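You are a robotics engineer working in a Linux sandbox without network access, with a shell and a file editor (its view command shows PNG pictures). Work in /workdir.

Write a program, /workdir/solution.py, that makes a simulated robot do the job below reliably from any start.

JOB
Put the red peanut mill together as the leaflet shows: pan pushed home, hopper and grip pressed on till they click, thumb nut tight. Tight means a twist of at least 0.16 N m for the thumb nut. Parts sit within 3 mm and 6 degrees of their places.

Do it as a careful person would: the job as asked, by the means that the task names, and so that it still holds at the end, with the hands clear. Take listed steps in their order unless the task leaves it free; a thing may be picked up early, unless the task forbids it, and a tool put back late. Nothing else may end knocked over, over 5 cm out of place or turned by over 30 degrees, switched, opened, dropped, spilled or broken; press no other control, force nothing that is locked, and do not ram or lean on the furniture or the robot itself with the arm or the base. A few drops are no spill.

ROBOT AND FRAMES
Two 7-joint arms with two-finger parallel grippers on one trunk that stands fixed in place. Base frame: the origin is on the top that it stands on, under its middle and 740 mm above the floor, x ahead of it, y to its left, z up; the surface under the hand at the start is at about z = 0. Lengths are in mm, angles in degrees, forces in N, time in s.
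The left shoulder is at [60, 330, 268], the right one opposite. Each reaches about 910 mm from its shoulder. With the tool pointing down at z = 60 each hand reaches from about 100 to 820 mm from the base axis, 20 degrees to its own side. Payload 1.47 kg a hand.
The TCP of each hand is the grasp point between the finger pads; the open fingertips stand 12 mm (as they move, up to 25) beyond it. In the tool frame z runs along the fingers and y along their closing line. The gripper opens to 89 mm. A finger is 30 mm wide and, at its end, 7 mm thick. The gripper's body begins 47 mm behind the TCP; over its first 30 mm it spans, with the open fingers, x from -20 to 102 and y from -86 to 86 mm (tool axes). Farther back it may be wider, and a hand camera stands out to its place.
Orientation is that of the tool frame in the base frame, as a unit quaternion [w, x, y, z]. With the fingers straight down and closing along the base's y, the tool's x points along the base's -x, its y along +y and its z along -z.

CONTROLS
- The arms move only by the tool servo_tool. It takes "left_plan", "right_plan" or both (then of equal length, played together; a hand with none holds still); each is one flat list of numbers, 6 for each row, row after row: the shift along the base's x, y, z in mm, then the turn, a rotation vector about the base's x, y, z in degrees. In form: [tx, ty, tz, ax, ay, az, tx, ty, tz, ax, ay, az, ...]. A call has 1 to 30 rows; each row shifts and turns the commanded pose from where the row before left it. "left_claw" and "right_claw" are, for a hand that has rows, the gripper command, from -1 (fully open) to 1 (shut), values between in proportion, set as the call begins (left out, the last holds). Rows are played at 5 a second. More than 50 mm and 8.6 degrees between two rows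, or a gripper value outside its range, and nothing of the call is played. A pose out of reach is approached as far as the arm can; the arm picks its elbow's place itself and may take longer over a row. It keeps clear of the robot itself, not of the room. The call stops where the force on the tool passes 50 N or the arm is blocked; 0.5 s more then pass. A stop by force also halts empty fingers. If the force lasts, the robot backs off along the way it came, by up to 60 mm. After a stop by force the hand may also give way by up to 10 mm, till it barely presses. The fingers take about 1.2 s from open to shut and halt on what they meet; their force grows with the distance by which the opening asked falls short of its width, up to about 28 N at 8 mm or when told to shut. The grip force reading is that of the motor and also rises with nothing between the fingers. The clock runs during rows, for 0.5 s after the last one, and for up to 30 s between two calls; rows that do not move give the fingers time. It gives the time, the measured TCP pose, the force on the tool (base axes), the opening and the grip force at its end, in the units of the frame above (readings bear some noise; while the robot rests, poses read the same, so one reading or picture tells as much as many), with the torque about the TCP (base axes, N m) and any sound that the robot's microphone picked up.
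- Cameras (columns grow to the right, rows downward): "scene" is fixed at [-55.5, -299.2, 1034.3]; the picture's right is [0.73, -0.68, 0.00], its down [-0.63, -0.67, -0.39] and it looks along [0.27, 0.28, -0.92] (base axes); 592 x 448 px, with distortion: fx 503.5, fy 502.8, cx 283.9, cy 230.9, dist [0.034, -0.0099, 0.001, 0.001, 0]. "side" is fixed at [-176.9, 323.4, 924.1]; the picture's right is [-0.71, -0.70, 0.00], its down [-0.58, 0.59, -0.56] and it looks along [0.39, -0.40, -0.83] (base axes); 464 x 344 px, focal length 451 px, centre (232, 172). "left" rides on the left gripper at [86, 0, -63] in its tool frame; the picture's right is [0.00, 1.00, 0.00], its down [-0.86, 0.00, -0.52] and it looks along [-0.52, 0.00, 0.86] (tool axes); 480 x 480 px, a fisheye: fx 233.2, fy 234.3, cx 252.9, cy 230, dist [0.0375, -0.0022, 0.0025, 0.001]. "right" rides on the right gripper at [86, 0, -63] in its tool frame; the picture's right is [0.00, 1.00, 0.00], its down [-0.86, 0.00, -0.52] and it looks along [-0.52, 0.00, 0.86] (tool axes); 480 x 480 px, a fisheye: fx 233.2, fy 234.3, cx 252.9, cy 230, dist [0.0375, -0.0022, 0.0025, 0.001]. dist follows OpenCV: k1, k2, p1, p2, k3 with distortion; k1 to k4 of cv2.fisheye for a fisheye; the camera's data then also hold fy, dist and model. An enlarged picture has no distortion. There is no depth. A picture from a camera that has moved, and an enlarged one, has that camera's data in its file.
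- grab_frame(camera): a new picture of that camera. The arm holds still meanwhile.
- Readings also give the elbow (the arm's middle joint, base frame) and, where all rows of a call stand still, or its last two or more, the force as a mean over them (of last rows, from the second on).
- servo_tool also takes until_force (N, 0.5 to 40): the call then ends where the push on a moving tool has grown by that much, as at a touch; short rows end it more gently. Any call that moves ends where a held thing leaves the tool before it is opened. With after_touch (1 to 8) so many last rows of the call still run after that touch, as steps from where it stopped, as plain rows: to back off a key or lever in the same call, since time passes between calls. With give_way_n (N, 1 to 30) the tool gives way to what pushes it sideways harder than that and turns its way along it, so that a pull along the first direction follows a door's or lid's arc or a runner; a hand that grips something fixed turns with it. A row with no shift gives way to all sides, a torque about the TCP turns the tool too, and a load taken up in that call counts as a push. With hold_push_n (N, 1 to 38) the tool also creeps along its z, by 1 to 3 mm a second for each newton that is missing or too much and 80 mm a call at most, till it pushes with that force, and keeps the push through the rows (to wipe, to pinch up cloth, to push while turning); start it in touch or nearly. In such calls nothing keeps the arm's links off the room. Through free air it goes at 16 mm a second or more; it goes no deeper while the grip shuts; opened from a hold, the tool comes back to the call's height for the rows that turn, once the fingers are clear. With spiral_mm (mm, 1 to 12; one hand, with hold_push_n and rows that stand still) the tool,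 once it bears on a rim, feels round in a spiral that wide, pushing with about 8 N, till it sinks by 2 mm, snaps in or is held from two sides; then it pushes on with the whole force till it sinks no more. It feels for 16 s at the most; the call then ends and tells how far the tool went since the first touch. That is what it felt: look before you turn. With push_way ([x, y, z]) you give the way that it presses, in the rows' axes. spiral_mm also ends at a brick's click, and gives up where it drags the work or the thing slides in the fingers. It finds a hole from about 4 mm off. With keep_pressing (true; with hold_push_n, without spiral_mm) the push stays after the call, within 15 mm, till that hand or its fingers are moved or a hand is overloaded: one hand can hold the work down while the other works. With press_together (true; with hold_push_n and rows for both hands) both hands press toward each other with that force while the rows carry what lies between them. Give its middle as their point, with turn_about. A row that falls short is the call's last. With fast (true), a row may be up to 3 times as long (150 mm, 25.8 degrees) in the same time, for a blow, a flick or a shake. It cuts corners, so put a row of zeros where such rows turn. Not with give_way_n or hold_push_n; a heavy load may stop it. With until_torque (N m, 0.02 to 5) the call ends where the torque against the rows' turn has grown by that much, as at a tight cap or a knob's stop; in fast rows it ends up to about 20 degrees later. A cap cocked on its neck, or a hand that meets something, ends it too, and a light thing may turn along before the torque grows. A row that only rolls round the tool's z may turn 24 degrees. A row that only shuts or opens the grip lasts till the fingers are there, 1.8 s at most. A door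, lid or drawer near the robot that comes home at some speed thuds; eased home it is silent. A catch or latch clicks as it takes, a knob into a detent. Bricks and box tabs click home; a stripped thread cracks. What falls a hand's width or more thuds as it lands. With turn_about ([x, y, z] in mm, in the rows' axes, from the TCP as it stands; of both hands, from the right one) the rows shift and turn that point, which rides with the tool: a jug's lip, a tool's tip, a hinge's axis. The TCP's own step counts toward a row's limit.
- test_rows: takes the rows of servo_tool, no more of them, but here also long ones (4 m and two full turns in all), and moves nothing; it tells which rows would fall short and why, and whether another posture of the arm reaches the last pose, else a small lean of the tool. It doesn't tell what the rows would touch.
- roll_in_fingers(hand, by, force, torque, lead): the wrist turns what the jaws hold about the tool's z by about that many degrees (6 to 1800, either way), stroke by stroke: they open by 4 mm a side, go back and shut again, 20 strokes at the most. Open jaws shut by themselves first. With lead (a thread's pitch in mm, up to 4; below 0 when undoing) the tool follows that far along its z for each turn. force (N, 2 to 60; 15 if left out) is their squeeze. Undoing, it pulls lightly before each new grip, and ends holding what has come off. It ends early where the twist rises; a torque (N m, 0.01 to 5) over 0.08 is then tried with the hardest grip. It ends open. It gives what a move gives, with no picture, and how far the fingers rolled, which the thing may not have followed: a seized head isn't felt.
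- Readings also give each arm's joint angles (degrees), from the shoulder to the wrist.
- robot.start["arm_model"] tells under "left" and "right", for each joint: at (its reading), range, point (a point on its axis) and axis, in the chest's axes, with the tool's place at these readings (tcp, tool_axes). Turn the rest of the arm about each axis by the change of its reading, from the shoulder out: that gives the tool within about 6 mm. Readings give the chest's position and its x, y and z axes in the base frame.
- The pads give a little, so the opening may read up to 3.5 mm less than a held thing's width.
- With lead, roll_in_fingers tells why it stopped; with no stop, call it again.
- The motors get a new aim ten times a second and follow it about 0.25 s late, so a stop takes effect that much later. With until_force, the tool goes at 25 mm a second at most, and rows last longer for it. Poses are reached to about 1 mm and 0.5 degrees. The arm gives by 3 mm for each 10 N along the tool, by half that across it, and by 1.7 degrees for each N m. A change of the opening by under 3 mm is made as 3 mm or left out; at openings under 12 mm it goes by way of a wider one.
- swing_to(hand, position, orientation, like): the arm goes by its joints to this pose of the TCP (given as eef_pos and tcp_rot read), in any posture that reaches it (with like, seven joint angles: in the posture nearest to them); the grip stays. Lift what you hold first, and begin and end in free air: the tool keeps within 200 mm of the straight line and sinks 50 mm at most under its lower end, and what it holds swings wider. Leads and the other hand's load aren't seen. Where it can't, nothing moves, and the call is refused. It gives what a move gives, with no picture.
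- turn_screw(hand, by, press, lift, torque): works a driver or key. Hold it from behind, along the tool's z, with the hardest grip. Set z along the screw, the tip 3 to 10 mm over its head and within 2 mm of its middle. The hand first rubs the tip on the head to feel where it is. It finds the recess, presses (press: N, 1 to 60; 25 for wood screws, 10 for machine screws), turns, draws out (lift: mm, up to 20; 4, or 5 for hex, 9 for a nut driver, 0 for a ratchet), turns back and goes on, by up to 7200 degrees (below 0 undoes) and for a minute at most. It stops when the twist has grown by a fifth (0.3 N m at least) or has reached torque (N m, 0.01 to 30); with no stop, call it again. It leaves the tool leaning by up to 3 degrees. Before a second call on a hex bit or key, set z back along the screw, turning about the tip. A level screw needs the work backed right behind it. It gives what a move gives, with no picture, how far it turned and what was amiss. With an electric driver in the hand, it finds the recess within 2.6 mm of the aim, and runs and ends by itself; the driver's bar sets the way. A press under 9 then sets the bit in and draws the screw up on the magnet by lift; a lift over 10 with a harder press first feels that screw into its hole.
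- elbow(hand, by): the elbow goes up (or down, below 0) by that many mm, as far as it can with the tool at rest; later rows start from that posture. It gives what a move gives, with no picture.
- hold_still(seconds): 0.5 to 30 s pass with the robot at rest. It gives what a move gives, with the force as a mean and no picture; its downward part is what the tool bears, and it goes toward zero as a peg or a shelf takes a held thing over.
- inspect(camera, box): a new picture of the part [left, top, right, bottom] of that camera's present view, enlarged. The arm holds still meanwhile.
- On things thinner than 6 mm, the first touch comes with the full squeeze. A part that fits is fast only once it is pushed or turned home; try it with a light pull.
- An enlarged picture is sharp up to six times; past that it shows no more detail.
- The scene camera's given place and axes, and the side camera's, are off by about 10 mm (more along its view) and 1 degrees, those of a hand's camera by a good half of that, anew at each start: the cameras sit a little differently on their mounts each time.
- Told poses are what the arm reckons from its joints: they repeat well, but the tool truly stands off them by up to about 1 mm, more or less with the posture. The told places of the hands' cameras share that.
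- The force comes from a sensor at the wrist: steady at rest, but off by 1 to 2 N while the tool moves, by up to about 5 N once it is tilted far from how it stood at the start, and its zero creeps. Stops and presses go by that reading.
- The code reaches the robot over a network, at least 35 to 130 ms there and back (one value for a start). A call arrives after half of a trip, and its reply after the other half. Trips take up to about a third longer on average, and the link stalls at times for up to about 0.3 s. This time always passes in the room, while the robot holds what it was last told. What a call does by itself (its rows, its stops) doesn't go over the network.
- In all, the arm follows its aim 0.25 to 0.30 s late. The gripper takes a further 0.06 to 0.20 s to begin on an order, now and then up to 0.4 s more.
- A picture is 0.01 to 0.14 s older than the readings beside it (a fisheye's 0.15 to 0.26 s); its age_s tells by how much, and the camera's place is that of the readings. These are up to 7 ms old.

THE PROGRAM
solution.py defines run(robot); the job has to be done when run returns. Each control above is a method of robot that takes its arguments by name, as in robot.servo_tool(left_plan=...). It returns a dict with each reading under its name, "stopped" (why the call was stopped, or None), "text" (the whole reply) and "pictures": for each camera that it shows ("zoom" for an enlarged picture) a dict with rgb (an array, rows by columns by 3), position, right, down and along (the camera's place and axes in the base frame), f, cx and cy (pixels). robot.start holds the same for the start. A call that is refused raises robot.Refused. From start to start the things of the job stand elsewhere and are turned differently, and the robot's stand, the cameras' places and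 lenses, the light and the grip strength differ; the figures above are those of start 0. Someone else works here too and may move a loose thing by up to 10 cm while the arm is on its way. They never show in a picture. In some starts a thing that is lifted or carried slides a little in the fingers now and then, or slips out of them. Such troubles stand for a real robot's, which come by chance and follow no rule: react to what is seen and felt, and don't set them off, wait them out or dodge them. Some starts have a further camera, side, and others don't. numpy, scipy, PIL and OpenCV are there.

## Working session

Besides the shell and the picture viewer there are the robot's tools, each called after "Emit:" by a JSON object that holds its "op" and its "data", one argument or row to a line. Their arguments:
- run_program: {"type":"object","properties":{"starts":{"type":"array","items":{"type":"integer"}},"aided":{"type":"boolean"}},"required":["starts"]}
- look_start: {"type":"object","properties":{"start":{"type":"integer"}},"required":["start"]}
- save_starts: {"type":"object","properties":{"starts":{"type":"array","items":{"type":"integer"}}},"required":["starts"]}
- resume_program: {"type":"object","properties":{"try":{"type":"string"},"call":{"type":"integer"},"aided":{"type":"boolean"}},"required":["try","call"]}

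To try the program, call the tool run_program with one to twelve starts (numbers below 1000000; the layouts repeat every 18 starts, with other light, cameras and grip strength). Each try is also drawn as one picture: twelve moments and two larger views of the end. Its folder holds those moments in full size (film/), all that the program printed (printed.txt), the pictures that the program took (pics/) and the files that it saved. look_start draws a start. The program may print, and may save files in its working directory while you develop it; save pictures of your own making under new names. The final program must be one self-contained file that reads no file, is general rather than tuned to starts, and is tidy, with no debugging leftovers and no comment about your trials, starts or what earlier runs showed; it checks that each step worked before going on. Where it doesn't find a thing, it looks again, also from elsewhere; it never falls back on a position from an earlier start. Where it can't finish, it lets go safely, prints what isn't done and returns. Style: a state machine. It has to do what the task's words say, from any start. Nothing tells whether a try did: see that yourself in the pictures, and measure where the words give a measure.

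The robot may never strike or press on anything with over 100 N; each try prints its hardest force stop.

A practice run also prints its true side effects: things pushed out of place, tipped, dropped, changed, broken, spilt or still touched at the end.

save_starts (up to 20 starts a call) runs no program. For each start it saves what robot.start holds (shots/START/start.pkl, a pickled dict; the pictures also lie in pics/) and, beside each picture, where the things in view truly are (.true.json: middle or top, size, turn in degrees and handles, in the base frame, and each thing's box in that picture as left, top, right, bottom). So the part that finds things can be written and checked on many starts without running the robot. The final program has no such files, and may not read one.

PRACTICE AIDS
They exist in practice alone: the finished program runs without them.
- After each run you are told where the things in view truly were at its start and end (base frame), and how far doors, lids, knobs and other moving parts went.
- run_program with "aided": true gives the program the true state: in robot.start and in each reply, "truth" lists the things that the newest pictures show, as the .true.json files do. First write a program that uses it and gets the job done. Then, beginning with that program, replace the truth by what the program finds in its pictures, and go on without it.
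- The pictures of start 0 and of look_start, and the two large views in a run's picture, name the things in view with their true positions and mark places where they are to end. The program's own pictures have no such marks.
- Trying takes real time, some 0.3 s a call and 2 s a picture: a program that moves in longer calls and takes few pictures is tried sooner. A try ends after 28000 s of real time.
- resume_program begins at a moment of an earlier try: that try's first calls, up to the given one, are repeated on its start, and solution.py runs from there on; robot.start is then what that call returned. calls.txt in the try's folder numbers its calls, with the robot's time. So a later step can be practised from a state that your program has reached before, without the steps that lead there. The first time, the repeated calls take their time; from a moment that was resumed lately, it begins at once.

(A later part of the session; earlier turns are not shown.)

```bash
cd /workdir && cat src/i_plan.py
```

```text
# ---------------------------------------------------------------- choosing grasps and ways

ALL_ROUND = tuple(range(0, 360, 15))
GAPE = 14.0
LIFT = 128.0
SHOVE = 35.0
ENTRY_HEIGHT = 184.0
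CLEAR_HEIGHT = 260.0

# Where the pads may bear on a part: the contact's middle, its half height, the part's width there,
# the headings that the tool may take, and what it costs to hold the part there. A round part that has rolled
# against something can still be taken by its ends, at a radius from its axis, to be set down elsewhere.
Hold = namedtuple("Hold", "middle span width headings cost radius", defaults=[0])
HOLDS = {"pan": [Hold((0, -17, 22), 12, 14, (90, 270), 0), Hold((0, 14, 20), 15, 52, (90, 270), 0.3),
                 Hold((0, 38, 20), 15, 52, (90, 270), 0.6),
                 Hold((-16, 37.5, 18), 15, 75, (0, 180), 1), Hold((16, 37.5, 18), 15, 75, (0, 180), 1)],
         "burr": [Hold((0, 0, 18), 5, 51, ALL_ROUND, 0)],
         "auger": [Hold((0, 0, 69), 12, 18.8, ALL_ROUND, 0), Hold((0, 0, 41), 13, 30.6, ALL_ROUND, 2)],
         "hopper": [Hold((0, 0, 42), 14, 59, ALL_ROUND, 0)],
         "cover": [Hold((0, 0, 12), 4.5, 59, ALL_ROUND, 0)],
         "crank": [Hold((0, 0, 5), 5, 29, ALL_ROUND, 0), Hold((35, 0, 5), 5, 14, (0, 180), 0.8)],
         "nut": [Hold((0, 0, 9.5), 5.5, 26.8, ALL_ROUND, 0)],
         "grip": [Hold((0, 0, 27), 3.5, 29, ALL_ROUND, 0)]}
END_HOLDS = {name: [Hold((0, 0, length / 2), 2, length, (0, 180), 0, radius)] for name, length, radius in
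             (("burr", 24, 16), ("hopper", 56, 18), ("cover", 18, 12), ("nut", 15, 4), ("grip", 38, 5))}

# The turn about its axis after which a part fits again, and how far from its seat it is lined up.
PERIODS = {"pan": 360, "burr": 180, "auger": 15, "hopper": 15, "cover": 15, "crank": 360, "nut": 15, "grip": 15}
GATES = {"pan": (0, -82, 1.5), "burr": (0, 0, 18), "auger": (0, 0, 108), "hopper": (0, 0, 18), "cover": (0, 0, 34),
         "crank": (0, 0, 25), "nut": (0, 0, 16), "grip": (0, 0, 22)}

# How far a part is brought by sight, from its seat, and what it costs to stop there.
STOPS = {"pan": [((0, -short, 1.5), short / 60) for short in (0, 20, 40, 60)], "auger": [((0, 0, 94), 0)],
         "nut": [((0, 0, 9), 0)]}

# Where fingertips push a part home: the point, the direction, their opening, the tool's headings and tilts, the cost.
Push = namedtuple("Push", "point way opening headings tilts cost")
PUSHES = {"pan": [Push((0, -30, 17), EY, 0, (0, 90, 180, 270), (-30, -15, 0, 15, 30, 45), 0),
                  Push((0, -30, 17), EY, 0, (45, 135, 225, 315), (-15, 0, 15), 2),
                  Push((0, -10, 17), EY, 22, (90, 270), (-30, -15, 0, 15, 30), 0)],
          "hopper": [Push((0, 0, 56), -EZ, 46, ALL_ROUND, (0,), 0)],
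          "grip": [Push((0, 0, 38), -EZ, 0, ALL_ROUND, (0,), 0)]}

# The greatest tilt at which a part that is let go on the board still rights itself, and how far it may fall there.
RIGHTING = {"pan": 60, "burr": 60, "auger": 15, "hopper": 30, "cover": 60, "crank": 75, "nut": 60, "grip": 15}
TILTS = (0, 180, *range(15, 106, 15), *range(-15, -106, -15))
MOST_FALL = 9.0

Grasp = namedtuple("Grasp", "name pose width")
Option = namedtuple("Option", "cost hand posture way detail")


@functools.cache
def grasp_table(hold):
    """Tool poses in the part's frame, with their costs, leans, headings and numbers for their kinds."""
    line, frame = np.linspace(-hold.span, hold.span, 21), pose(hold.middle) @ turn(EX, 90 * (hold.radius > 0))
    table = []
    for kind, (lean, aside, depth) in enumerate(itertools.product(
            range(-165, 181, 15), (0, -7, 7, -12, 12), (1.5, 3, 4.5, 7, 11, 16))):
        tool = tool_down((0, 0, 0), 0, lean) @ shift(aside, 0, depth)
        x, _, z = apply(inv(tool), np.outer(line, EZ)).T
        inside = np.min([15 - np.abs(x), -z, 38 + z], 0)
        borne = np.mean(np.clip(inside / 3, 0, 1)) * 2 * hold.span
        if borne > min(5.5, 0.9 * hold.span) and inside.max() > 2.5:
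            cost = hold.cost + 8 / borne + max(0, 5 - inside.max()) / 2
            cost += abs(aside) / 60 + depth / 100 + (lean > 0) * 0.2
            tool = tool @ shift(z=-fingertip(hold.width) - hold.radius)
            table += [(frame @ turn(EZ, yaw) @ tool, cost, lean, yaw, kind) for yaw in hold.headings]
    return [np.array(column) for column in zip(*table)]


def raised(poses, offsets):
    poses = np.array(poses, float)
    poses[..., :3, 3] += offsets
    return poses


def approach(tools):
    """The ways down to some tool poses, the last stretch in the plane of the pads; they slant in toward a foot."""
    closing, spots = tools[..., :3, 1], tools[..., :3, 3]
    near = raised(tools, 50 * unit(EZ - closing[..., 2:] * closing))
    top = np.minimum(spots[..., 2:] + LIFT, np.maximum(spots[..., 2:] + 60, CLEAR_HEIGHT))
    out = (spots - FEET[(spots[..., 1] < 0).astype(int)]) * (1, 1, 0)
    aside = unit(unit(out) + 0.5 * EX) * np.maximum(0, 175 - np.linalg.norm(out, axis=-1, keepdims=True))
    return np.stack([raised(near, aside + EZ * (top - near[..., 2, 3:])), near, tools], -3)


def stations(ways, spacing=30.0):
    """Poses all along the ways, from their ends back."""
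    yield ways[:, -1]
    for leg in reversed(range(ways.shape[1] - 1)):
        a, b = ways[:, leg + 1], ways[:, leg]
        count = int(np.ceil(np.linalg.norm((a - b)[:, :3, 3], axis=1).max(initial=0) / spacing))
        yield from (a + (b - a) * (i + 1) / count for i in range(count))


def tightness(costs, things, poses, balls, least, enough):
    """The costs, raised where the spheres come near the things at any of the poses."""
    extra = np.where(np.isfinite(costs), 0, np.inf)
    for at in poses:
        alive = np.flatnonzero(np.isfinite(extra))
        if len(alive):
            batches = np.array_split(at[alive], 1 + len(alive) * len(balls) // 60000)
            room = np.concatenate([room_among(things, carried(batch, balls), enough) for batch in batches])
            near = (np.maximum(0, enough - room) / (enough - least)) ** 2
            extra[alive] = np.maximum(extra[alive], np.where(room < least, np.inf, near))
    return costs + extra


def gripper_tightness(costs, things, ways, opening):
    costs = tightness(costs, things, stations(ways), pad_balls(opening), 1.0, 3.5)
    return tightness(costs, things, stations(ways), shell_balls(opening), 2, 12)


def grasp_tightness(costs, things, ways, width):
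    costs = tightness(costs, things, [ways[:, -1]], pad_balls(width), 0.8, 2.5)
    return gripper_tightness(costs, things, ways, width + GAPE)


def slant_cost(tools):
    """Fingers that point down are best; they never point upward."""
    down = -tools[:, 2, 2]
    return np.where(down > -0.2, 1.5 * (1 - down), np.inf)


def landings(name, grasps, width):
    """For each of the tilts about the closing line and each grasp: the part's attitude, how high above the
    board it has to be let go for the gripper to stay clear, and what it costs to leave it so.

    A part that is held by its ends lands on its side at any tilt.
    """
    balls, points = np.vstack([gripper_balls(width + GAPE), pad_balls(width)]), BODIES[name].creases[::3, :3]
    attitudes, falls, costs = np.tile(UPRIGHT, (len(TILTS), len(grasps), 1, 1)), [], []
    for tilt, attitude in zip(TILTS, attitudes):
        if abs(grasps[0, 2, 1]) > 0.8:
            turns, tilt = tool_down((0, 0, 0), 0, tilt)[:3, :3] @ grasps[:, :3, :3].transpose(0, 2, 1), 90
        else:
            turns = Rotation.from_rotvec(tilt * unit(grasps[:, :3, 1] * (1, 1, 0)), degrees=True).as_matrix()
        attitude[:, :3, :3] = turns
        tools = attitude @ grasps
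        gripper = tools[:, 2, 3] + (tools[:, 2, :3] @ balls[:, :3].T - balls[:, 3]).min(1)
        falls.append(np.maximum(0, (attitude[:, 2, :3] @ points.T).min(1) - gripper + 2.5))
        rest = abs(tilt) / 6 if abs(tilt) <= RIGHTING[name] else 16 + abs(abs(tilt) - 90) / 5
        costs.append(np.where(falls[-1] > MOST_FALL, np.inf, rest + falls[-1] / 2 + slant_cost(tools)))
    return attitudes, np.array(falls), np.array(costs)


def backed_off(tools, ways, thing, opening):
    """The tool poses, moved against their ways till the pads just touch the thing."""
    for _ in range(20):
        overlap = -room_among([thing], carried(tools, pad_balls(opening)))
        tools = raised(tools, -np.maximum(0, overlap)[:, None] * ways)
    return tools


def least_of(labels, costs):
    """For each entry, the least cost among those with its label."""
    least = np.full(labels.max() + 1, np.inf)
    np.minimum.at(least, labels, costs)
    return least[labels]


def leading(labels, costs, count):
    """Whether each entry is among the cheapest few of those with its label."""
    order = np.lexsort((costs, labels))
    rank = np.empty(len(order), int)
    rank[order] = np.arange(len(order)) - np.searchsorted(labels[order], labels[order])
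    return (rank < count) & np.isfinite(costs)


def cheapest(options):
    return sorted(options, key=lambda option: option.cost)


class Planner:
    def __init__(self, arms, world):
        self.arms, self.world = arms, world

    def shared_reach(self, hand, ways, costs, attitudes, things):
        """The costs with the arm's strain, worked out once for each attitude of the tool."""
        alive = np.flatnonzero(np.isfinite(costs))
        _, first, back = np.unique(attitudes[alive], return_index=True, return_inverse=True)
        costs = costs.copy()
        costs[alive] += reach(self.arms[hand], ways[alive[first]], things)[0][back]
        return costs

    def options(self, hands, ways, costs, things, details, most=48):
        """The cheapest of some ways that an arm can follow."""
        best = np.argsort(costs)[:min(most, np.isfinite(costs).sum())]
        return cheapest(Option(costs[i] + strain, hand, posture, ways[i], details[i]) for hand in hands
                        for i, strain, posture in zip(best, *reach(self.arms[hand], ways[best], things))
                        if strain < np.inf)

    def seating(self, name):
        """The part's paths into the mill with their costs; past the stop the auger slides on, the crank turns.

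        A part that is only being moved out of the pan's way has none.
        """
        if name != "pan" and "pan" not in self.world.seats:
            return []
        seat = self.world.seat(name)
        gate = seat @ pose(GATES[name])
        entry = raised(gate, EZ * (ENTRY_HEIGHT - gate[2, 3]))
        onward = [SEATS[name]] * (name in ("auger", "crank"))
        return [(self.world.mill @ np.array([entry, gate, seat @ pose(stop), *onward]), cost)
                for stop, cost in STOPS.get(name, [((0, 0, 0), 0)])]

    def lifting_costs(self, name, place, ways, width, costs):
        """What it costs to come down on a part and to lift it."""
        own = [(BODIES[name], place)]
        costs = tightness(costs + slant_cost(ways[:, -1]), own, [ways[:, -1]], pad_balls(width), -1.3, -1)
        costs = grasp_tightness(costs, self.world.things(name), ways, width)
        return tightness(costs, own, stations(ways), gripper_balls(width + GAPE), 2, 4)

    def fitting_costs(self, name, path, grasps, width, costs):
        """What it costs to bring a part along a path into the mill and to draw the hand away."""
        ways, things = path @ grasps[:, None], self.world.things(name)
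        costs = costs + slant_cost(ways[:, -1])
        if name == "nut":
            costs[(grasps[:, 2, 2] > -0.998) | (np.hypot(*grasps[:, :2, 3].T) > 2.5)] = np.inf
        if name == "pan" and len(path) > 1:
            rest = [(body, at) for body, at in things if body is not BODIES["mill"]]
            costs += tightness(np.zeros(1), rest, stations(path[None]), body_balls(BODIES[name]), 2, 6)
            costs = gripper_tightness(costs, things, approach(ways[:, -1]), width + GAPE)
        return ways, grasp_tightness(costs, things, ways, width)

    def picks(self, name, place, paths):
        """Ways to pick a part up with a grasp in which it can be brought along one of the paths."""
        return cheapest(option for hold in HOLDS[name] if paths for option in self.picks_at(name, place, paths, hold))

    def picks_at(self, name, place, paths, hold):
        things = self.world.things(name)
        grasps, priors, leans, yaws, kinds = grasp_table(hold)
        attitudes, twins = leans * 360 + yaws, kinds * 360 + yaws % PERIODS[name]
        ways, kept = approach(place @ grasps), True

        def wanted(costs):
            return np.where(np.isfinite(least_of(twins, costs)), 0, np.inf)

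        # The first round weighs only the ways' ends, and keeps the best few grasps of each attitude.
        for start in (2, 0):
            costs = self.lifting_costs(name, place, ways[:, start:], hold.width, np.where(kept, priors, np.inf))
            fittings = [self.fitting_costs(name, path[start:], grasps, hold.width, wanted(costs) + cost)
                        for path, cost in paths]
            kept = leading(attitudes, costs + least_of(twins, np.min([each for _, each in fittings], 0)), 2)
        for hand in HANDS:
            total = self.shared_reach(hand, ways, np.where(kept, costs, np.inf), attitudes, things)
            total += least_of(twins, np.min([self.shared_reach(hand, inward, each + wanted(total), attitudes, things)
                                             for inward, each in fittings], 0))
            total[~leading(attitudes, total, 1)] = np.inf
            picking = reach(self.arms[hand], ways[best := np.argsort(total)[:16]], things)
            yield from (Option(total[i], hand, posture, ways[i], Grasp(name, grasps[i], hold.width))
                        for i, strain, posture in zip(best, *picking) if total[i] + strain < np.inf)

    def detours(self, name, place, surcharge):
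        """Ways to pick a part up just to set it down better."""
        found = []
        for hold in HOLDS[name] + END_HOLDS.get(name, []):
            grasps, priors, leans, yaws, _ = grasp_table(hold)
            ways = approach(place @ grasps)
            costs = self.lifting_costs(name, place, ways[:, 2:], hold.width, priors + surcharge)
            alive = np.isfinite(costs)
            if alive.any():
                costs[alive] += landings(name, grasps[alive], hold.width)[2].min(0)
            costs[~leading(leans * 360 + yaws, costs, 2)] = np.inf
            costs = self.lifting_costs(name, place, ways, hold.width, costs)
            costs[~leading(leans * 360 + yaws, costs, 1)] = np.inf
            found += self.options(HANDS, ways, costs, self.world.things(name),
                                  [Grasp(name, grasp, hold.width) for grasp in grasps], 250)
        return cheapest(found)

    def fittings(self, hand, grasp):
        """Ways to bring the held part into the mill."""
        name, found = grasp.name, []
        turns = np.array([turn(EZ, spin) for spin in range(0, 360, PERIODS[name])])
        for path, cost in self.seating(name):
            ways, costs = self.fitting_costs(name, path, turns @ grasp.pose, grasp.width, cost)
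            found += self.options([hand], ways, costs, self.world.things(name), path @ turns[:, None])
        return cheapest(found)

    def awkwardness(self, name, spots, middle):
        """How crowded some spots are for a part, and how far they are from where the hands work best."""
        things = [thing for thing in self.world.things(name) if thing[0] not in FLOOR[:2]]
        things += [(PAN_LANE, self.world.mill)] * (name != "pan")
        room = room_among(things, np.c_[spots, np.full(len(spots), BODIES[name].radius)][:, None], 60)
        return (60 - room) / 25 + np.linalg.norm(spots[:, :2] - middle, axis=1) / 150

    def free_spots(self, hand, name):
        """Two good places on the board to set a part down, with their costs."""
        grid = itertools.product(range(-260, 261, 20), range(-100, 101, 20), [BOARD_TOP])
        spots = apply(self.world.board, list(grid))
        costs = self.awkwardness(name, spots, (350, 150 * side(hand)))
        for _ in range(2):
            yield spots[best := costs.argmin()], costs[best]
            costs[np.linalg.norm(spots - spots[best], axis=1) < 100] = np.inf

    def set_downs(self, hand, grasp):
        """Ways to set the held part down on the board, as nearly upright as the grasp allows."""
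        body, things, paths, costs = BODIES[grasp.name], self.world.things(grasp.name), [], []
        attitudes, falls, rests = (each[:, 0] for each in landings(grasp.name, grasp.pose[None], grasp.width))
        for (spot, crowding), i in itertools.product(self.free_spots(hand, grasp.name), np.argsort(rests)[:6]):
            lean = attitudes[i] @ pose(-body.centre)
            lean = shift(z=falls[i] - body.lowest(lean)) @ lean
            paths += [[pose(spot + z * EZ) @ turn(EZ, yaw) @ lean for z in (LIFT, 50, 0)] for yaw in ALL_ROUND]
            costs += [crowding + rests[i]] * len(ALL_ROUND)
        paths, solids = np.array(paths), [thing for thing in things if thing[0] not in FLOOR[:2]]
        ways = paths @ grasp.pose
        costs = tightness(np.array(costs), solids, [paths[:, -1]], body_balls(body), 3, 15)
        return self.options([hand], ways, grasp_tightness(costs, things, ways, grasp.width), things, paths, 150)

    def nudges(self, name):
        """Ways to shove a part toward free room with the shut fingers; one that stands on its edge topples."""
        place, things = self.world.loose[name], self.world.things(name)
        part, points = (BODIES[name], place), apply(place, BODIES[name].creases[::3, :3])
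        middle = points.mean(0)
        styles = list(itertools.product(ALL_ROUND, (90, 270), range(-45, 46, 15), range(-60, 41, 20)))
        shoves = np.array([turn(EZ, style[0])[:3, 0] for style in styles])
        tools = np.array([tool_down(middle, yaw + roll, lean) @ turn(EX, tilt) for yaw, roll, tilt, lean in styles])
        tools = raised(tools, np.maximum(0, points[:, 2].min() + 3 + 15 * np.abs(tools[:, 2, :1]) - middle[2]) * EZ)
        tools = backed_off(tools @ shift(z=-fingertip(0)), shoves, part, 0)
        ready, end = (raised(tools, length * shoves) for length in (-6, SHOVE))
        ways = np.concatenate([approach(ready)[:, ::2], end[:, None]], 1)
        costs = slant_cost(ready) + self.awkwardness(name, middle + SHOVE * shoves, (350, 0))
        costs += np.linalg.norm(tools[:, :2, 3] - middle[:2], axis=1) / 20
        astray = middle - (350, 0, middle[2])
        costs[np.linalg.norm(astray + SHOVE * shoves, axis=1) > max(280, np.linalg.norm(astray))] = np.inf
        course = stations(raised(np.tile(UPRIGHT, (len(ways), 2, 1, 1)), shoves[:, None] * [[4], [SHOVE]]), 8)
        costs = tightness(costs, things, course, np.c_[points + 3 * EZ, np.zeros(len(points))], -0.5, 1)
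        costs = tightness(costs, [part], stations(ways[:, :2]), gripper_balls(0), 2, 4)
        return self.options(HANDS, ways, gripper_tightness(costs, things, ways, 0), things, ways, 250)

    def pushes(self, name, short):
        """Ways to push a part home, or nearer to it, that stands short of its seat."""
        seat, things, found = self.world.mill @ self.world.seat(name), self.world.things(name), []
        for push, left in itertools.product(PUSHES[name], (0, 15, 35)[:1 + (short > 25) + (short > 45)]):
            tools = np.array([pose(push.point) @ turn(EX, tilt) @ tool_down((0, 0, 0), yaw) @
                              shift(z=-fingertip(push.opening)) for tilt in push.tilts for yaw in push.headings])
            tools = backed_off(tools, push.way, (BODIES[name], UPRIGHT), push.opening)
            ready, end = (seat @ raised(tools, -push.way * back) for back in (short + 7, left))
            ways = np.concatenate([approach(ready)[:, ::2], end[:, None]], 1)
            costs = gripper_tightness(push.cost + slant_cost(ready) / 3 + left / 15, things, ways, push.opening)
            costs = tightness(costs, [(BODIES[name], UPRIGHT)], [tools], shell_balls(push.opening), 2, 6)
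            found += self.options(HANDS, ways, costs, things, [(push.opening, left)] * len(ways))
        return cheapest(found)
```

```bash
cd /workdir && cat src/j_work.py
```

```text
# ---------------------------------------------------------------- handling parts

TOUCH = 7.0
CRANK_PLAY = 1.8
PINCH = (0, 0, 16)


class Worker(Scout):
    """Takes hold of parts, measures them against the mill and moves them near other things."""

    def __init__(self, rig, world):
        super().__init__(rig, world)
        self.exits = {hand: [] for hand in HANDS}
        self.attempt, self.flops = [], []

    def misgiving(self, option):
        """The option's cost, raised for each time that one much like it has ended in trouble."""
        return option.cost + 3 * sum(np.all(np.less(gap(option.way[-1], flop), (25, 20))) for flop in self.flops)

    def swept(self, option):
        arm = self.rig.arms[option.hand]
        return whole_arm(arm, arm.solve(option.way, option.posture, 12)[0]).reshape(-1, 4)

    def begin(self, options, opening=None):
        """Takes an arm to the start of the best of the options that it has a way to."""
        tried = []
        for option in sorted(options, key=self.misgiving):
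            hand = option.hand
            if any(hand == each.hand and np.abs(option.posture - each.posture).max() < 25 for each in tried):
                continue
            if opening and abs(opening(option) - self.rig.opening(hand)) > 2:
                self.rig.jaws(hand, opening(option))
            free = room_between(self.swept(option)[None], self.arm_balls(other(hand)))[0] > 40
            if free and self.travel(hand, option.posture) or self.make_room(hand) and self.travel(hand, option.posture):
                if self.rig.can_follow(hand, option.way[1:]):
                    self.attempt = [option.way[-1]]
                    return option
            tried.append(option)
        raise Blocked("no way was found")

    def creep(self, hand, goal):
        """Goes straight to a pose until something is touched; tells whether the hand fell short."""
        touched = self.rig.move(hand, goal, 25, until_force=TOUCH)
        return gap(self.rig.tool(hand), goal)[0] > (2 if touched else 4)

    def ease(self, hand, goals, way, limit):
        """Goes through poses a small step apart, yielding to side forces, until the hand pushes along the
        way with the limit or something snaps in; tells whether that happened."""
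        rig, aside = self.rig, np.zeros(3)
        zero, snaps = rig.force(hand), rig.snaps
        for goal in goals:
            stopped = rig.move(hand, raised(goal, aside), 25, until_force=limit + 4)
            force = rig.force(hand) - zero
            if stopped or -force @ way > limit or rig.snaps > snaps:
                return True
            across = force - (force @ way) * way
            aside += 0.1 * across * (np.linalg.norm(across) > 1.5)
        return False

    def withdraw(self, hand):
        """Goes back out by the way that the hand came in."""
        while self.exits[hand]:
            goal = self.exits[hand].pop()
            if all(self.rig.move(hand, goal, until_force=15) for _ in range(2)):
                raise Trouble(f"the {hand} hand was caught on its way out")

    def let_go(self, hand):
        grasp, self.load[hand] = self.load[hand], None
        self.rig.jaws(hand, grasp.width + GAPE)
        self.withdraw(hand)

    def spans(self, hand, grasp):
        """Whether the jaws stand as far apart as they should in a grasp."""
        return -3.6 < self.rig.opening(hand) - grasp.width < 3

    def check_hold(self, hand):
        grasp = self.load[hand]
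        if not self.rig.grips(hand):
            raise Trouble(f"the {grasp.name} isn't in the {hand} hand")
        if not self.spans(hand, grasp):
            raise Slipped(f"the {grasp.name} has slipped in the {hand} hand")

    def held(self, hand):
        return self.rig.tool(hand) @ inv(self.load[hand].pose)

    def confirm(self, hand, name, place):
        """Where a part lies, by a look from the hand that is about to take it."""
        body, things = BODIES[name], self.world.things(name)
        views = [self.rig.look(hand, apply(place, body.centre), body.radius + 15)]
        fit = best_fit(body, [place], views, (2.5, 2.5, 0.4, 0.7, 0.7, 2.5), things)
        if fit.points < 60:
            return place
        if fit.score < 0.42:
            rival = best_fit(body, [place], views, (12, 12, 0.4, 0.7, 0.7, 12), things)
            if fit.score < 0.25 or rival.beats(fit, 0.08):
                raise Trouble(f"the {name} isn't where it was")
        return fit.pose

    def take(self, options, place):
        """Shuts a hand on a part; tells which hand."""
        option = self.begin(options, lambda option: option.detail.width + GAPE)
        hand, grasp = option.hand, option.detail
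        self.exits[hand] = []
        for station in (1, 2):
            place = self.confirm(hand, grasp.name, place)
            way = approach(place @ grasp.pose)
            self.exits[hand].append(way[station - 1])
            if self.creep(hand, way[station]):
                raise Trouble(f"the {hand} hand met something on its way to the {grasp.name}")
        self.rig.jaws(hand, 0)
        if not self.spans(hand, grasp):
            self.rig.jaws(hand, grasp.width + GAPE)
            raise Trouble(f"the {hand} hand didn't get a good hold of the {grasp.name}")
        self.load[hand] = grasp
        return hand

    def lift(self, hand):
        """Raises the part just taken till it is clear of whatever may lie about."""
        top, near = self.exits[hand]
        poses = np.array([blend(near, top, share) for share in np.linspace(0.1, 1, 10)])
        room = room_among(self.world.hazards(True), carried(poses, self.balls(hand)))
        self.exits[hand][0] = next(iter(poses[room > 20]), top)
        self.withdraw(hand)

    def watch(self, hand, point, tool, shun, front):
        """Sets the other hand's camera where it sees a point from another side than this hand's will."""
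        own = unit((tool @ self.rig.mounts[hand])[:3, 3] - point)

        def dislike(eyes):
            lines = unit(eyes - point)
            return (4 * (lines @ own) ** 2 + 6 * (lines @ tool[:3, 1]) ** 2 + 2 * lines[:, 2] +
                    8 * np.maximum(0, 0.2 - lines @ front) + np.linalg.norm(eyes - point, axis=1) / 100)

        return self.aim(other(hand), point, [260, 320, 400], [30, 47, 62], dislike, shun)

    def anchor(self, views, point, name, place):
        """Sets the cameras' poses right by the mill as their views show it, the named part aside."""
        world, part = self.world, [(BODIES[name], place)]
        found = [(view, Fit(world.assembly(name), world.mill, [view], (1.5, 1.5, 1, 0.2, 0.2, 0.5), part,
                            apply(inv(world.mill), point))) for view in views]
        sure = [fit for _, fit in found if fit.points > 150]
        drifts = [np.hypot(*(apply(fit.pose @ inv(world.mill), point) - point)[:2]) for fit in sure if fit.score > 0.25]
        if sure and max(drifts, default=np.inf) > 3.5:
            raise Moved("the mill isn't where it was")
        if len(sure) == 2 and min(fit.score for fit in sure) > 0.3:
            world.mill = level(blend(sure[0].pose, sure[1].pose, 0.5), BOARD_TOP)
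        for view, fit in found:
            if fit.score > 0.25:
                view.camera = world.mill @ inv(fit.pose) @ view.camera
        if "crank" in world.seats and name in ("nut", "grip") and len(views) > 1:
            others = [thing for thing in world.mounted(name) if thing[0] is not BODIES["crank"]] + part
            fit = best_fit(BODIES["crank"], [world.mill @ world.seats["crank"]], views, (0.6, 0.6, 0.6, 1, 1.2, 3),
                           others, pivot=np.zeros(3), play=0.2, frame=world.mill)
            if fit.score < 0.25:
                raise Moved("the crank isn't as it was")
            world.turn_crank(inv(world.mill) @ fit.pose)

    def measure(self, hand, cameras, point, radius, at_mill):
        """Finds out how the part sits in the hand."""
        self.check_hold(hand)
        grasp, held = self.load[hand], self.held(hand)
        views = [self.rig.look(camera, point, radius) for camera in cameras]
        if at_mill:
            self.anchor(views, point, grasp.name, held)
        tool, things = self.rig.tool(hand), self.world.things(grasp.name)

        def fitted(tips, spread):
            across = np.cross(EY, grasp.pose[2, :3])
            guesses = [tool @ turn(across, roll, PINCH) @ turn(EY, pitch, PINCH) @ inv(grasp.pose)
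                       for pitch, roll in tips]
            return best_fit(BODIES[grasp.name], guesses, views, spread, things, pivot=apply(grasp.pose, PINCH),
                            play=0.2, frame=tool)

        fit = fitted([(0, 0)], (2.5, 1.2, 2.5, 2, 4, 2))
        if fit.score < 0.42:
            tips = [*itertools.product(range(-60, 61, 15), [0]), *itertools.product((-10, 10), (-22, -11, 11, 22))]
            rival = fitted(tips, (5, 1.8, 5, 3, 7, 3))
            fit = rival if rival.beats(fit, 0.04) else fit
        if fit.score < 0.25:
            raise Slipped(f"the {grasp.name} wasn't made out in the {hand} hand")
        place = by_lugs(fit.pose, views, things) if grasp.name == "burr" else fit.pose
        self.load[hand] = grasp._replace(pose=inv(place) @ tool)

    def slide_down(self, hand, zero):
        """Takes the held auger down the rod by feel; zero is the wrench in free air.

        Where it binds it is tipped the way that the rod twists it; where it sticks it is tried a little aside.
        """
        rig, top, seat = self.rig, apply(self.world.mill, ROD_TOP * EZ), self.world.mill @ SEATS["auger"]
        goal, aside, tries = rig.tool(hand), (0, 0), itertools.cycle(arc(0.8, count=4))
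        for _ in range(70):
            stopped = rig.move(hand, shift(*aside) @ goal, 25, until_force=10)
            self.check_hold(hand)
            (force, torque), bottom = rig.wrench(hand) - zero, self.held(hand)[:3, 3]
            short, stuck = bottom[2] - seat[2, 3], stopped or force[2] > 4
            if short < 0.7 + 4 * stuck:
                return
            if force[2] > 1.5:
                pivot = (bottom + top) / 2
                moment = (torque + np.cross(rig.tool(hand)[:3, 3] - pivot, force)) * (1, 1, 0)
                goal = turn(moment, min(1.2, np.linalg.norm(moment) / 200), pivot) @ goal
            if stuck and short < 20:
                aside = next(tries)
            yielding = 0.1 * force[:2] * (np.hypot(*force[:2]) > 1.5)
            goal = shift(*yielding, rig.tool(hand)[2, 3] - goal[2, 3] + (2 if stuck else -min(4, short + 1))) @ goal
        raise Trouble("it wouldn't go down the rod")

    def swivel(self, hand):
        """Turns the held crank about the rod till it points as the leaflet shows, and on by its play."""
        def pointing():
            return heading((inv(world.mill) @ self.held(hand))[:3, 0])

        world = self.world
        aim = -np.clip(pointing(), -CRANK_PLAY, CRANK_PLAY)
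        for _ in range(4):
            start, off = self.rig.tool(hand), pointing() - aim
            if abs(off) > 0.8:
                spins = np.linspace(0, -off, 2 + int(abs(off) / 4))[1:]
                self.ease(hand, [turn(EZ, spin, world.mill[:3, 3]) @ start for spin in spins], -EZ, 8)
        world.square = 0.0
        world.turn_crank(SEATS["crank"] @ turn(EZ, pointing() - aim))
        self.exits[hand] = [shift(z=55) @ self.rig.tool(hand)]

    def screw_down(self, hand):
        """Rolls the held nut on until it is tight; tells whether it is."""
        for _ in range(6):
            reply = self.rig.call("roll_in_fingers", hand=hand, by=1800, lead=1.0, torque=0.25, force=20)
            self.rig.aims[hand], self.rig.settled = self.rig.tool(hand), False
            self.exits[hand] = [shift(z=55) @ self.rig.tool(hand)]
            if reply["stopped"]:
                return "torque asked for" in reply["stopped"]
        return False
```

```bash
cd /workdir && cat src/k_job.py
```

```text
# ---------------------------------------------------------------- the job

ORDER = ("pan", "burr", "auger", "hopper", "cover", "crank", "nut", "grip")
CLICKS = ("hopper", "grip")
CATCH = 1.5
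TOLERANCE = 2.2
MOST_SETBACKS = 10
MOST_REPEATS = 25

# The parts that have to be felt home, and how far short of their seats they can be worked on.
SLACK = {"pan": 75, "hopper": 6, "nut": 12, "grip": 8}

# How far aside and how far turned a part is tried, one after the other, when it doesn't go in.
TRIES = ((0, 0, 0), (0, 0, 0), (0, 0, 2.5), (0, 0, -2.5), (0.8, 0, 0), (0, 0.8, 0), (-0.8, 0, 0), (0, -0.8, 0))


def inward(name):
    """The way that a part goes in, in the frame of its seat."""
    return EY if name == "pan" else -EZ


class Job(Worker):
    """The state machine: each state does one step, checks it and returns the next state."""

    def __init__(self, robot):
        super().__init__(Rig(robot), World())
        self.planner = Planner(self.rig.arms, self.world)
        self.felt, self.last_seen, self.reviewed = set(), {}, False
        self.setbacks, self.repeats = Counter(), Counter()
        self.part = self.hand = self.path = None
        self.cameras = []

    def run(self):
        state = self.survey
        while state:
            state = self.advance(state)

    def advance(self, state):
        try:
            self.repeats[self.part, state.__name__] += 1
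            if self.repeats[self.part, state.__name__] > MOST_REPEATS and state != self.give_up:
                return self.give_up
            return state()
        except Trouble as trouble:
            print(f"{self.part or 'bench'}, {state.__name__}: {trouble}")
            self.flops, self.attempt = self.flops + self.attempt, []
            self.setbacks[self.part] += 1
            if self.setbacks[self.part] >= MOST_SETBACKS:
                return self.give_up
            return {Moved: self.follow_mill, Slipped: self.put_down}.get(type(trouble), self.recover)

    # ---- what the states share

    def seat(self):
        return self.world.mill @ self.world.seat(self.part)

    def short(self, name):
        """How far a part that is in the mill stands short of its seat."""
        return -(inv(self.world.seat(name)) @ self.world.seats[name])[:3, 3] @ inward(name)

    def done(self, name):
        if name not in self.world.seats or self.short(name) > TOLERANCE:
            return False
        if name == "crank":
            settled = "nut" in self.world.seats or self.repeats[name, "straighten"]
            return abs(heading(self.world.seats[name][:3, 0])) < (3.2 if settled else 1.5)
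        return name in self.felt or name not in SLACK

    def needs_square(self):
        return self.part == "crank" and "auger" in self.world.seats

    def front(self):
        """The side from which the part is best seen in the mill, if there is one."""
        return -self.world.mill[:3, 1] * (self.part == "pan")

    def tool_for(self, station):
        """The tool's pose that brings the held part to a station of its path, which is given from its seat."""
        return self.seat() @ station @ self.load[self.hand].pose

    def focus(self, station):
        return apply(self.seat() @ station, (0, 45, 20) if self.part == "pan" else (0, 0, 0))

    def bring(self, options, at_mill):
        """Takes the held part to the start of a path, and measures there how it sits in the hand."""
        name, hand, grasp = self.part, self.hand, self.load[self.hand]
        option = self.begin(options)
        self.check_hold(hand)
        self.path = inv(self.seat()) @ option.detail
        watched = self.watch(hand, self.focus(self.path[1]), option.way[1], self.swept(option), self.front() * at_mill)
        self.cameras = [hand] + [other(hand)] * watched
        point = apply(self.held(hand), BODIES[name].centre) - 45 * EZ
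        self.measure(hand, self.cameras, point, 125, at_mill)
        slid, turned = gap(self.load[hand].pose, grasp.pose)
        if slid > 5 or turned > 7:
            raise Trouble("it has shifted in the fingers")

    def line_up(self, station):
        """Brings the held part to a station, as the cameras see it."""
        for _ in range(3):
            before = self.tool_for(station)
            self.measure(self.hand, self.cameras, self.focus(station), 75, True)
            shifted, turned = gap(self.tool_for(station), before)
            if shifted > 6 or turned > 7:
                raise Trouble("it has shifted in the fingers")
            self.creep(self.hand, self.tool_for(station))
            if shifted < 1 and turned < 1.5:
                break

    def fit_in_mill(self, views, point, places):
        """The part's fit, if it shows near one of some poses in the mill's frame, the likeliest first."""
        name, world = self.part, self.world
        self.anchor(views, point, name, world.mill @ places[0])
        spread = (1, 3.5, 0.4, 0.5, 0.5, 1.5) if name == "pan" else (1, 1, 3, 2, 2, 3)
        fit = best_fit(BODIES[name], world.mill @ np.array(places), views, spread, world.mounted(name),
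                       pivot=np.zeros(3), play=0.2, frame=self.seat())
        shows = fit.score > 0.15 and not shows_through(BODIES[name], fit.pose, views, world.mounted(name))
        return fit if shows else None

    def sits(self, place):
        """Notes how the part sits if a pose has it in the mill as it should be; tells whether it has."""
        name, world, way = self.part, self.world, inward(self.part)
        off = inv(self.seat()) @ place
        short, aside = -off[:3, 3] @ way, np.linalg.norm(np.cross(off[:3, 3], way))
        if aside > 4.5 or angle(off[:3, 2], EZ) > 6 or not -6 < short < SLACK.get(name, TOLERANCE):
            return False
        world.loose.pop(name, None)
        if short > TOLERANCE:
            self.felt.discard(name)
        world.seats[name] = world.seat(name) @ pose(-way * short * (name in SLACK and name not in self.felt))
        if name == "crank":
            world.square = 0.0
            world.turn_crank(inv(world.mill) @ place)
        return True

    def take_in_place(self):
        """Takes hold of the part where it sits in the mill."""
        place = self.world.mill @ self.world.seats[self.part]
        path = np.array([place, place, self.seat() if self.part == "crank" else place])
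        hand = self.take(self.planner.picks(self.part, place, [(path, 0)]), place)
        self.cameras = [hand]
        return hand

    def find_again(self, place):
        """Looks at the part where the hand has just left it."""
        self.last_seen[self.part] = apply(place, BODIES[self.part].centre)
        self.examine(self.part, place)
        return self.choose

    def lower(self, way):
        """Takes the held part down a way till it touches, lets it go and looks at it there."""
        hand, (above, near, spot) = self.hand, way
        self.exits[hand] = [above]
        if self.creep(hand, near):
            raise Trouble("the spot to set it down on isn't free")
        self.exits[hand].append(near)
        heights = (42, 35, 29, 24, 20, 16, 12, 8, 5, 2, 0, -2, -4)
        self.ease(hand, [blend(spot, near, height / 50) for height in heights], -EZ, 2)
        place = self.held(hand)
        self.let_go(hand)
        return self.find_again(place)

    def free_hands(self):
        """Takes the hands out into free air; they keep only a loose part that they still hold."""
        for hand, load in self.load.items():
            if load and (not self.rig.grips(hand) or load.name in self.world.seats):
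                self.last_seen[load.name] = apply(self.held(hand), BODIES[load.name].centre)
                self.let_go(hand)
            self.withdraw(hand)

    # ---- the states

    def survey(self):
        """Finds the mill, the furniture and the parts, and calibrates the cameras on the mill."""
        world, shots = self.world, self.sweep()
        views = [view for _, _, view in shots]
        if not world.spot_mill(views):
            raise Trouble("the mill wasn't found")
        for hand in HANDS:
            self.calibrate(hand)
        for hand, tool, view in shots:
            view.camera = tool @ self.rig.mounts[hand]
        world.board, world.leaflet = find_furniture(views, world.mounted())
        chart = Chart(views)
        for name in RESTS:
            self.locate(name, chart, tumbled=False)
        return self.choose

    def choose(self):
        """Goes on with the first part that isn't done, once the pan's way is free."""
        self.part = next((name for name in (*self.world.in_lane(), *ORDER) if not self.done(name)), None)
        self.attempt = []
        if self.part is None:
            return self.review
        if self.part in self.world.loose and self.sits(self.world.loose[self.part]):
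            return self.choose
        if self.part in self.world.seats:
            return {"crank": self.straighten, "nut": self.tighten}.get(self.part, self.press)
        if self.part not in self.world.loose:
            return self.seek
        return self.gauge if self.needs_square() else self.pick

    def seek(self):
        """Looks for the part round the place where it was last seen, and on the mill."""
        last, mill = self.last_seen.pop(self.part, None), apply(self.world.mill, (0, -10, 80))
        if last is None:
            return self.take_stock
        if self.locate(self.part, Chart(self.views_round(last))):
            return self.choose
        if self.locate(self.part, Chart(self.close_views(mill, 125), range(16, 170, 8), around(mill, 110)), 2):
            return self.choose
        return self.take_stock

    def take_stock(self):
        """Looks all over the bench for the parts that aren't in the mill; any of them may have been moved."""
        chart = Chart([view for _, _, view in self.sweep(PATCHES + OUTSKIRTS)])
        for name, place in list(self.world.loose.items()):
            self.examine(name, place)
        if not self.locate(self.part, chart, 6):
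            self.setbacks[self.part] += 2
            raise Trouble("it wasn't found")
        return self.choose

    def gauge(self):
        """Finds how the auger's square is turned."""
        auger = self.world.mill @ SEATS["auger"]
        views = self.close_views(apply(auger, SQUARE.centre), 25)
        fit = best_fit(SQUARE, [auger @ turn(EZ, spin) for spin in range(0, 90, 15)], views,
                       (1, 1, 0.7, 0.2, 0.2, 7), self.world.mounted("auger"))
        if fit.score < 0.25:
            raise Moved("the auger's square wasn't made out")
        self.world.square = wrap(heading((inv(auger) @ fit.pose)[:3, 0]), 90)
        return self.carry if any(self.load.values()) else self.pick

    def pick(self):
        """Takes the part so that it can go into the mill or, failing that, be set down in a better place."""
        name, place = self.part, self.world.loose[self.part]
        options = self.planner.picks(name, place, self.planner.seating(name))
        if not options or options[0].cost > 7 or self.setbacks[name]:
            options = cheapest(options + self.planner.detours(name, place, 3 + 3 * self.repeats[name, "set_down"]))
        self.last_seen[name] = apply(place, BODIES[name].centre)
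        try:
            self.hand = hand = self.take(options, place)
        except Blocked:
            return self.nudge
        del self.world.loose[name]
        way = [*self.exits[hand], self.rig.tool(hand)]
        self.lift(hand)
        try:
            self.check_hold(hand)
        except Slipped:
            return self.lower(way)
        return self.carry

    def nudge(self):
        """Shoves a part that can't be taken as it lies."""
        name, place = self.part, self.world.loose[self.part]
        option = self.begin(self.planner.nudges(name), lambda option: 0)
        hand, (above, ready, end) = option.hand, option.way
        self.confirm(hand, name, place)
        self.exits[hand] = [above]
        if self.creep(hand, ready):
            raise Trouble(f"the {hand} hand met something on its way to the {name}")
        self.exits[hand].append(ready)
        self.creep(hand, end)
        place = pose(self.rig.tool(hand)[:3, 3] - ready[:3, 3]) @ place
        self.withdraw(hand)
        return self.find_again(place)

    def carry(self):
        """Brings the part over the mill, if it is held so that it can go in."""
        options = self.planner.fittings(self.hand, self.load[self.hand])
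        if not options or options[0].cost > 6 + 3 * self.repeats[self.part, "set_down"]:
            return self.set_down
        try:
            self.bring(options, True)
        except Blocked:
            return self.set_down
        return self.insert

    def set_down(self):
        """Stands the part on a free spot, to be taken anew."""
        self.bring(self.planner.set_downs(self.hand, self.load[self.hand]), False)
        return self.lower(self.tool_for(self.path))

    def put_down(self):
        """Lowers a part that has slipped in the fingers onto a free spot, by feel alone."""
        hand = self.hand
        self.free_hands()
        if not self.load[hand]:
            return self.recover
        self.creep(hand, shift(z=35) @ self.rig.tool(hand))
        return self.lower(self.begin(self.planner.set_downs(hand, self.load[hand])).way)

    def insert(self):
        """Lines the part up just short of its place and eases it in."""
        hand, name, way = self.hand, self.part, inward(self.part)
        (entry, gate, stop), end = self.path[:3], self.path[-1]
        length = back = (stop - gate)[:3, 3] @ way
        self.exits[hand] = [self.tool_for(entry)]
        if self.creep(hand, self.tool_for(gate)):
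            raise Trouble("it met something on its way to the mill")
        self.exits[hand].append(self.tool_for(gate))
        zero = self.rig.wrench(hand)
        for across, along, spin in TRIES:
            self.line_up(raised(stop, -way * back))
            aim = raised(stop @ turn(EZ, spin), across * EX + along * np.cross(way, EX))
            steps = [d for d in np.arange(-1, back - 1, 2)[::-1] if d < 7 or d > length - 17 or d % 16 == 15]
            self.ease(hand, [self.tool_for(raised(aim, -way * d)) for d in steps], self.seat()[:3, :3] @ way, 3)
            self.check_hold(hand)
            short = (stop - inv(self.seat()) @ self.held(hand))[:3, 3] @ way
            if short < 1.5 + CATCH * (name in CLICKS):
                break
            back = min(length, short + 4)
            self.creep(hand, self.tool_for(raised(stop, -way * back)))
        else:
            raise Trouble("it wouldn't go in")
        if name == "auger":
            self.slide_down(hand, zero)
        self.exits[hand] = [shift(z=(entry - end)[2, 3]) @ self.rig.tool(hand)]
        self.world.seats[name] = self.world.seat(name) @ pose(way * (way @ end[:3, 3]))
        self.felt.discard(name)
        if name == "crank":
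            self.swivel(hand)
        if name == "nut" and self.screw_down(hand):
            self.felt.add(name)
            self.world.seats[name] = SEATS[name]
        self.let_go(hand)
        return self.verify

    def verify(self):
        """Looks at the part in the mill from where the hands are and, in doubt, from better places."""
        name, world, seat = self.part, self.world, self.world.seat(self.part)
        places = [world.seats.get(name, seat)]
        point = apply(world.mill @ places[0], (0, 0, 20) if name == "pan" else BODIES[name].centre)
        views, self.cameras = [self.rig.look(hand, point, 80) for hand in self.cameras], []
        fit = self.fit_in_mill(views, point, places)
        if fit and fit.score > 0.3 and self.sits(fit.pose):
            return self.choose
        places += [seat @ pose(-inward(name) * short) for short in np.arange(0, np.abs(GATES[name]).max(), 7)]
        places += [seat @ turn(EZ, spin) for spin in range(8, 360, 8) if name == "crank"]
        fit = self.fit_in_mill(self.close_views(point, 100, self.front()), point, places)
        if fit and fit.score > 0.3 and self.sits(fit.pose):
            return self.choose
        world.seats.pop(name, None)
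        self.last_seen[name] = point
        if fit:
            self.examine(name, fit.pose)
        return self.choose

    def press(self):
        """Pushes the pan home, or presses the hopper or the grip on till it clicks."""
        name, world = self.part, self.world
        option = self.begin(self.planner.pushes(name, max(0, self.short(name))), lambda option: option.detail[0])
        hand, (above, ready, end), left = option.hand, option.way, option.detail[1]
        way, point = unit((end - ready)[:3, 3]), self.seat()[:3, 3]
        self.anchor([self.rig.look(hand, point, 100)], point, name, world.mill @ world.seats[name])
        self.exits[hand], snaps = [above], self.rig.snaps
        if self.creep(hand, ready):
            raise Trouble(f"the {hand} hand met something on its way to push")
        self.exits[hand].append(ready)
        self.creep(hand, raised(end, -4 * way))
        goals = [raised(end, way * d) for d in ([0] if left else np.arange(-2, 16, 1.5))]
        touched = self.ease(hand, goals, way, 28 if name in CLICKS else 4)
        missing = (end - self.rig.tool(hand))[:3, 3] @ way
        self.withdraw(hand)
        if missing > 3 or not (touched or left):
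            raise Trouble("it wasn't felt to go home")
        world.seats[name] = world.seat(name) @ pose(-inward(name) * left)
        if self.rig.snaps > snaps or not (left or name in CLICKS):
            self.felt.add(name)
        elif name in CLICKS and self.repeats[name, "press"] % 2 == 0:
            return self.tug
        self.cameras = [hand]
        return self.verify

    def tug(self):
        """Tries a part that wasn't heard to click with a light pull.

        If it comes off it is put on anew, the hopper with its other end down: only one of its ends clicks.
        """
        self.hand = hand = self.take_in_place()
        held_fast = self.ease(hand, [shift(z=height) @ self.rig.tool(hand) for height in (1.5, 3, 4.5, 6)], EZ, 4)
        self.check_hold(hand)
        if held_fast:
            self.felt.add(self.part)
            self.let_go(hand)
            return self.verify
        del self.world.seats[self.part]
        if self.part == "hopper":
            self.load[hand] = self.load[hand]._replace(pose=turned_over("hopper") @ self.load[hand].pose)
        self.withdraw(hand)
        return self.carry

    def straighten(self):
        """Takes the crank where it sits and turns it to its heading; the nut has to be tried again after that."""
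        hand = self.take_in_place()
        self.felt.discard("nut")
        self.swivel(hand)
        self.let_go(hand)
        return self.verify

    def tighten(self):
        """Takes the nut where it sits and rolls it on."""
        hand = self.take_in_place()
        if not self.screw_down(hand):
            raise Trouble("it didn't get tight")
        self.felt.add("nut")
        self.world.seats["nut"] = SEATS["nut"]
        self.let_go(hand)
        return self.verify

    def review(self):
        """Makes sure that the later steps haven't shaken the pan out, and takes the hands clear."""
        if not self.reviewed:
            self.part, self.reviewed = "pan", True
            return self.verify
        for hand in HANDS:
            self.retire(hand)
        print("The mill is assembled.")

    def recover(self):
        """Gets the hands free and goes on from what they hold."""
        self.free_hands()
        self.cameras = []
        if self.world.leaflet is None:
            return self.survey
        if any(self.load.values()):
            return self.gauge if self.needs_square() else self.carry
        if self.part is None:
            return self.choose
        self.world.loose.pop(self.part, None)
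        last = self.last_seen.get(self.part)
        at_mill = last is not None and np.hypot(*(last - self.seat()[:3, 3])[:2]) < (100 if self.part == "pan" else 45)
        return self.verify if at_mill or self.part in self.world.seats else self.seek

    def follow_mill(self):
        """Finds the mill anew, and how its crank is turned."""
        self.free_hands()
        world, last = self.world, self.world.mill
        world.mill_in_doubt = True
        if not world.spot_mill(self.views_round(last[:3, 3])):
            world.spot_mill([view for _, _, view in self.sweep()])
        world.mill_in_doubt = False
        views = self.close_views(apply(world.mill, (0, 0, 90)), 125)
        guesses = [last] + [world.mill @ turn(EZ, spin) for spin in (0, 90, 180, 270)]
        fit = max((Fit(world.stack(), guess, views, (4, 4, 0.7, 0.2, 0.2, 2)) for guess in guesses),
                  key=lambda fit: fit.evidence)
        if fit.score < 0.3:
            raise Moved("the mill wasn't found")
        world.mill = level(fit.pose, BOARD_TOP)
        if "crank" in world.seats:
            guesses = [world.mill @ turn(EZ, spin) @ world.seats["crank"] for spin in range(0, 360, 12)]
            fit = best_fit(BODIES["crank"], guesses, views, (0.6, 0.6, 0.6, 1, 1, 6), world.mounted("crank"),
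                           pivot=np.zeros(3))
            world.turn_crank(inv(world.mill) @ fit.pose)
        return self.recover

    def give_up(self):
        """Sets down what is held, takes the hands clear and tells what is left."""
        with contextlib.suppress(Trouble):
            self.free_hands()
            if any(self.load.values()):
                self.set_down()
        for hand in HANDS:
            with contextlib.suppress(Trouble):
                if self.load[hand]:
                    self.exits[hand] = [self.rig.tool(hand)]
                    self.creep(hand, shift(z=-self.rig.tool(hand)[2, 3]) @ self.rig.tool(hand))
                    self.let_go(hand)
                self.retire(hand)
        print("Not done:", ", ".join(name for name in ORDER if not self.done(name)) or "the last check")


def run(robot):
    Job(robot).run()
```

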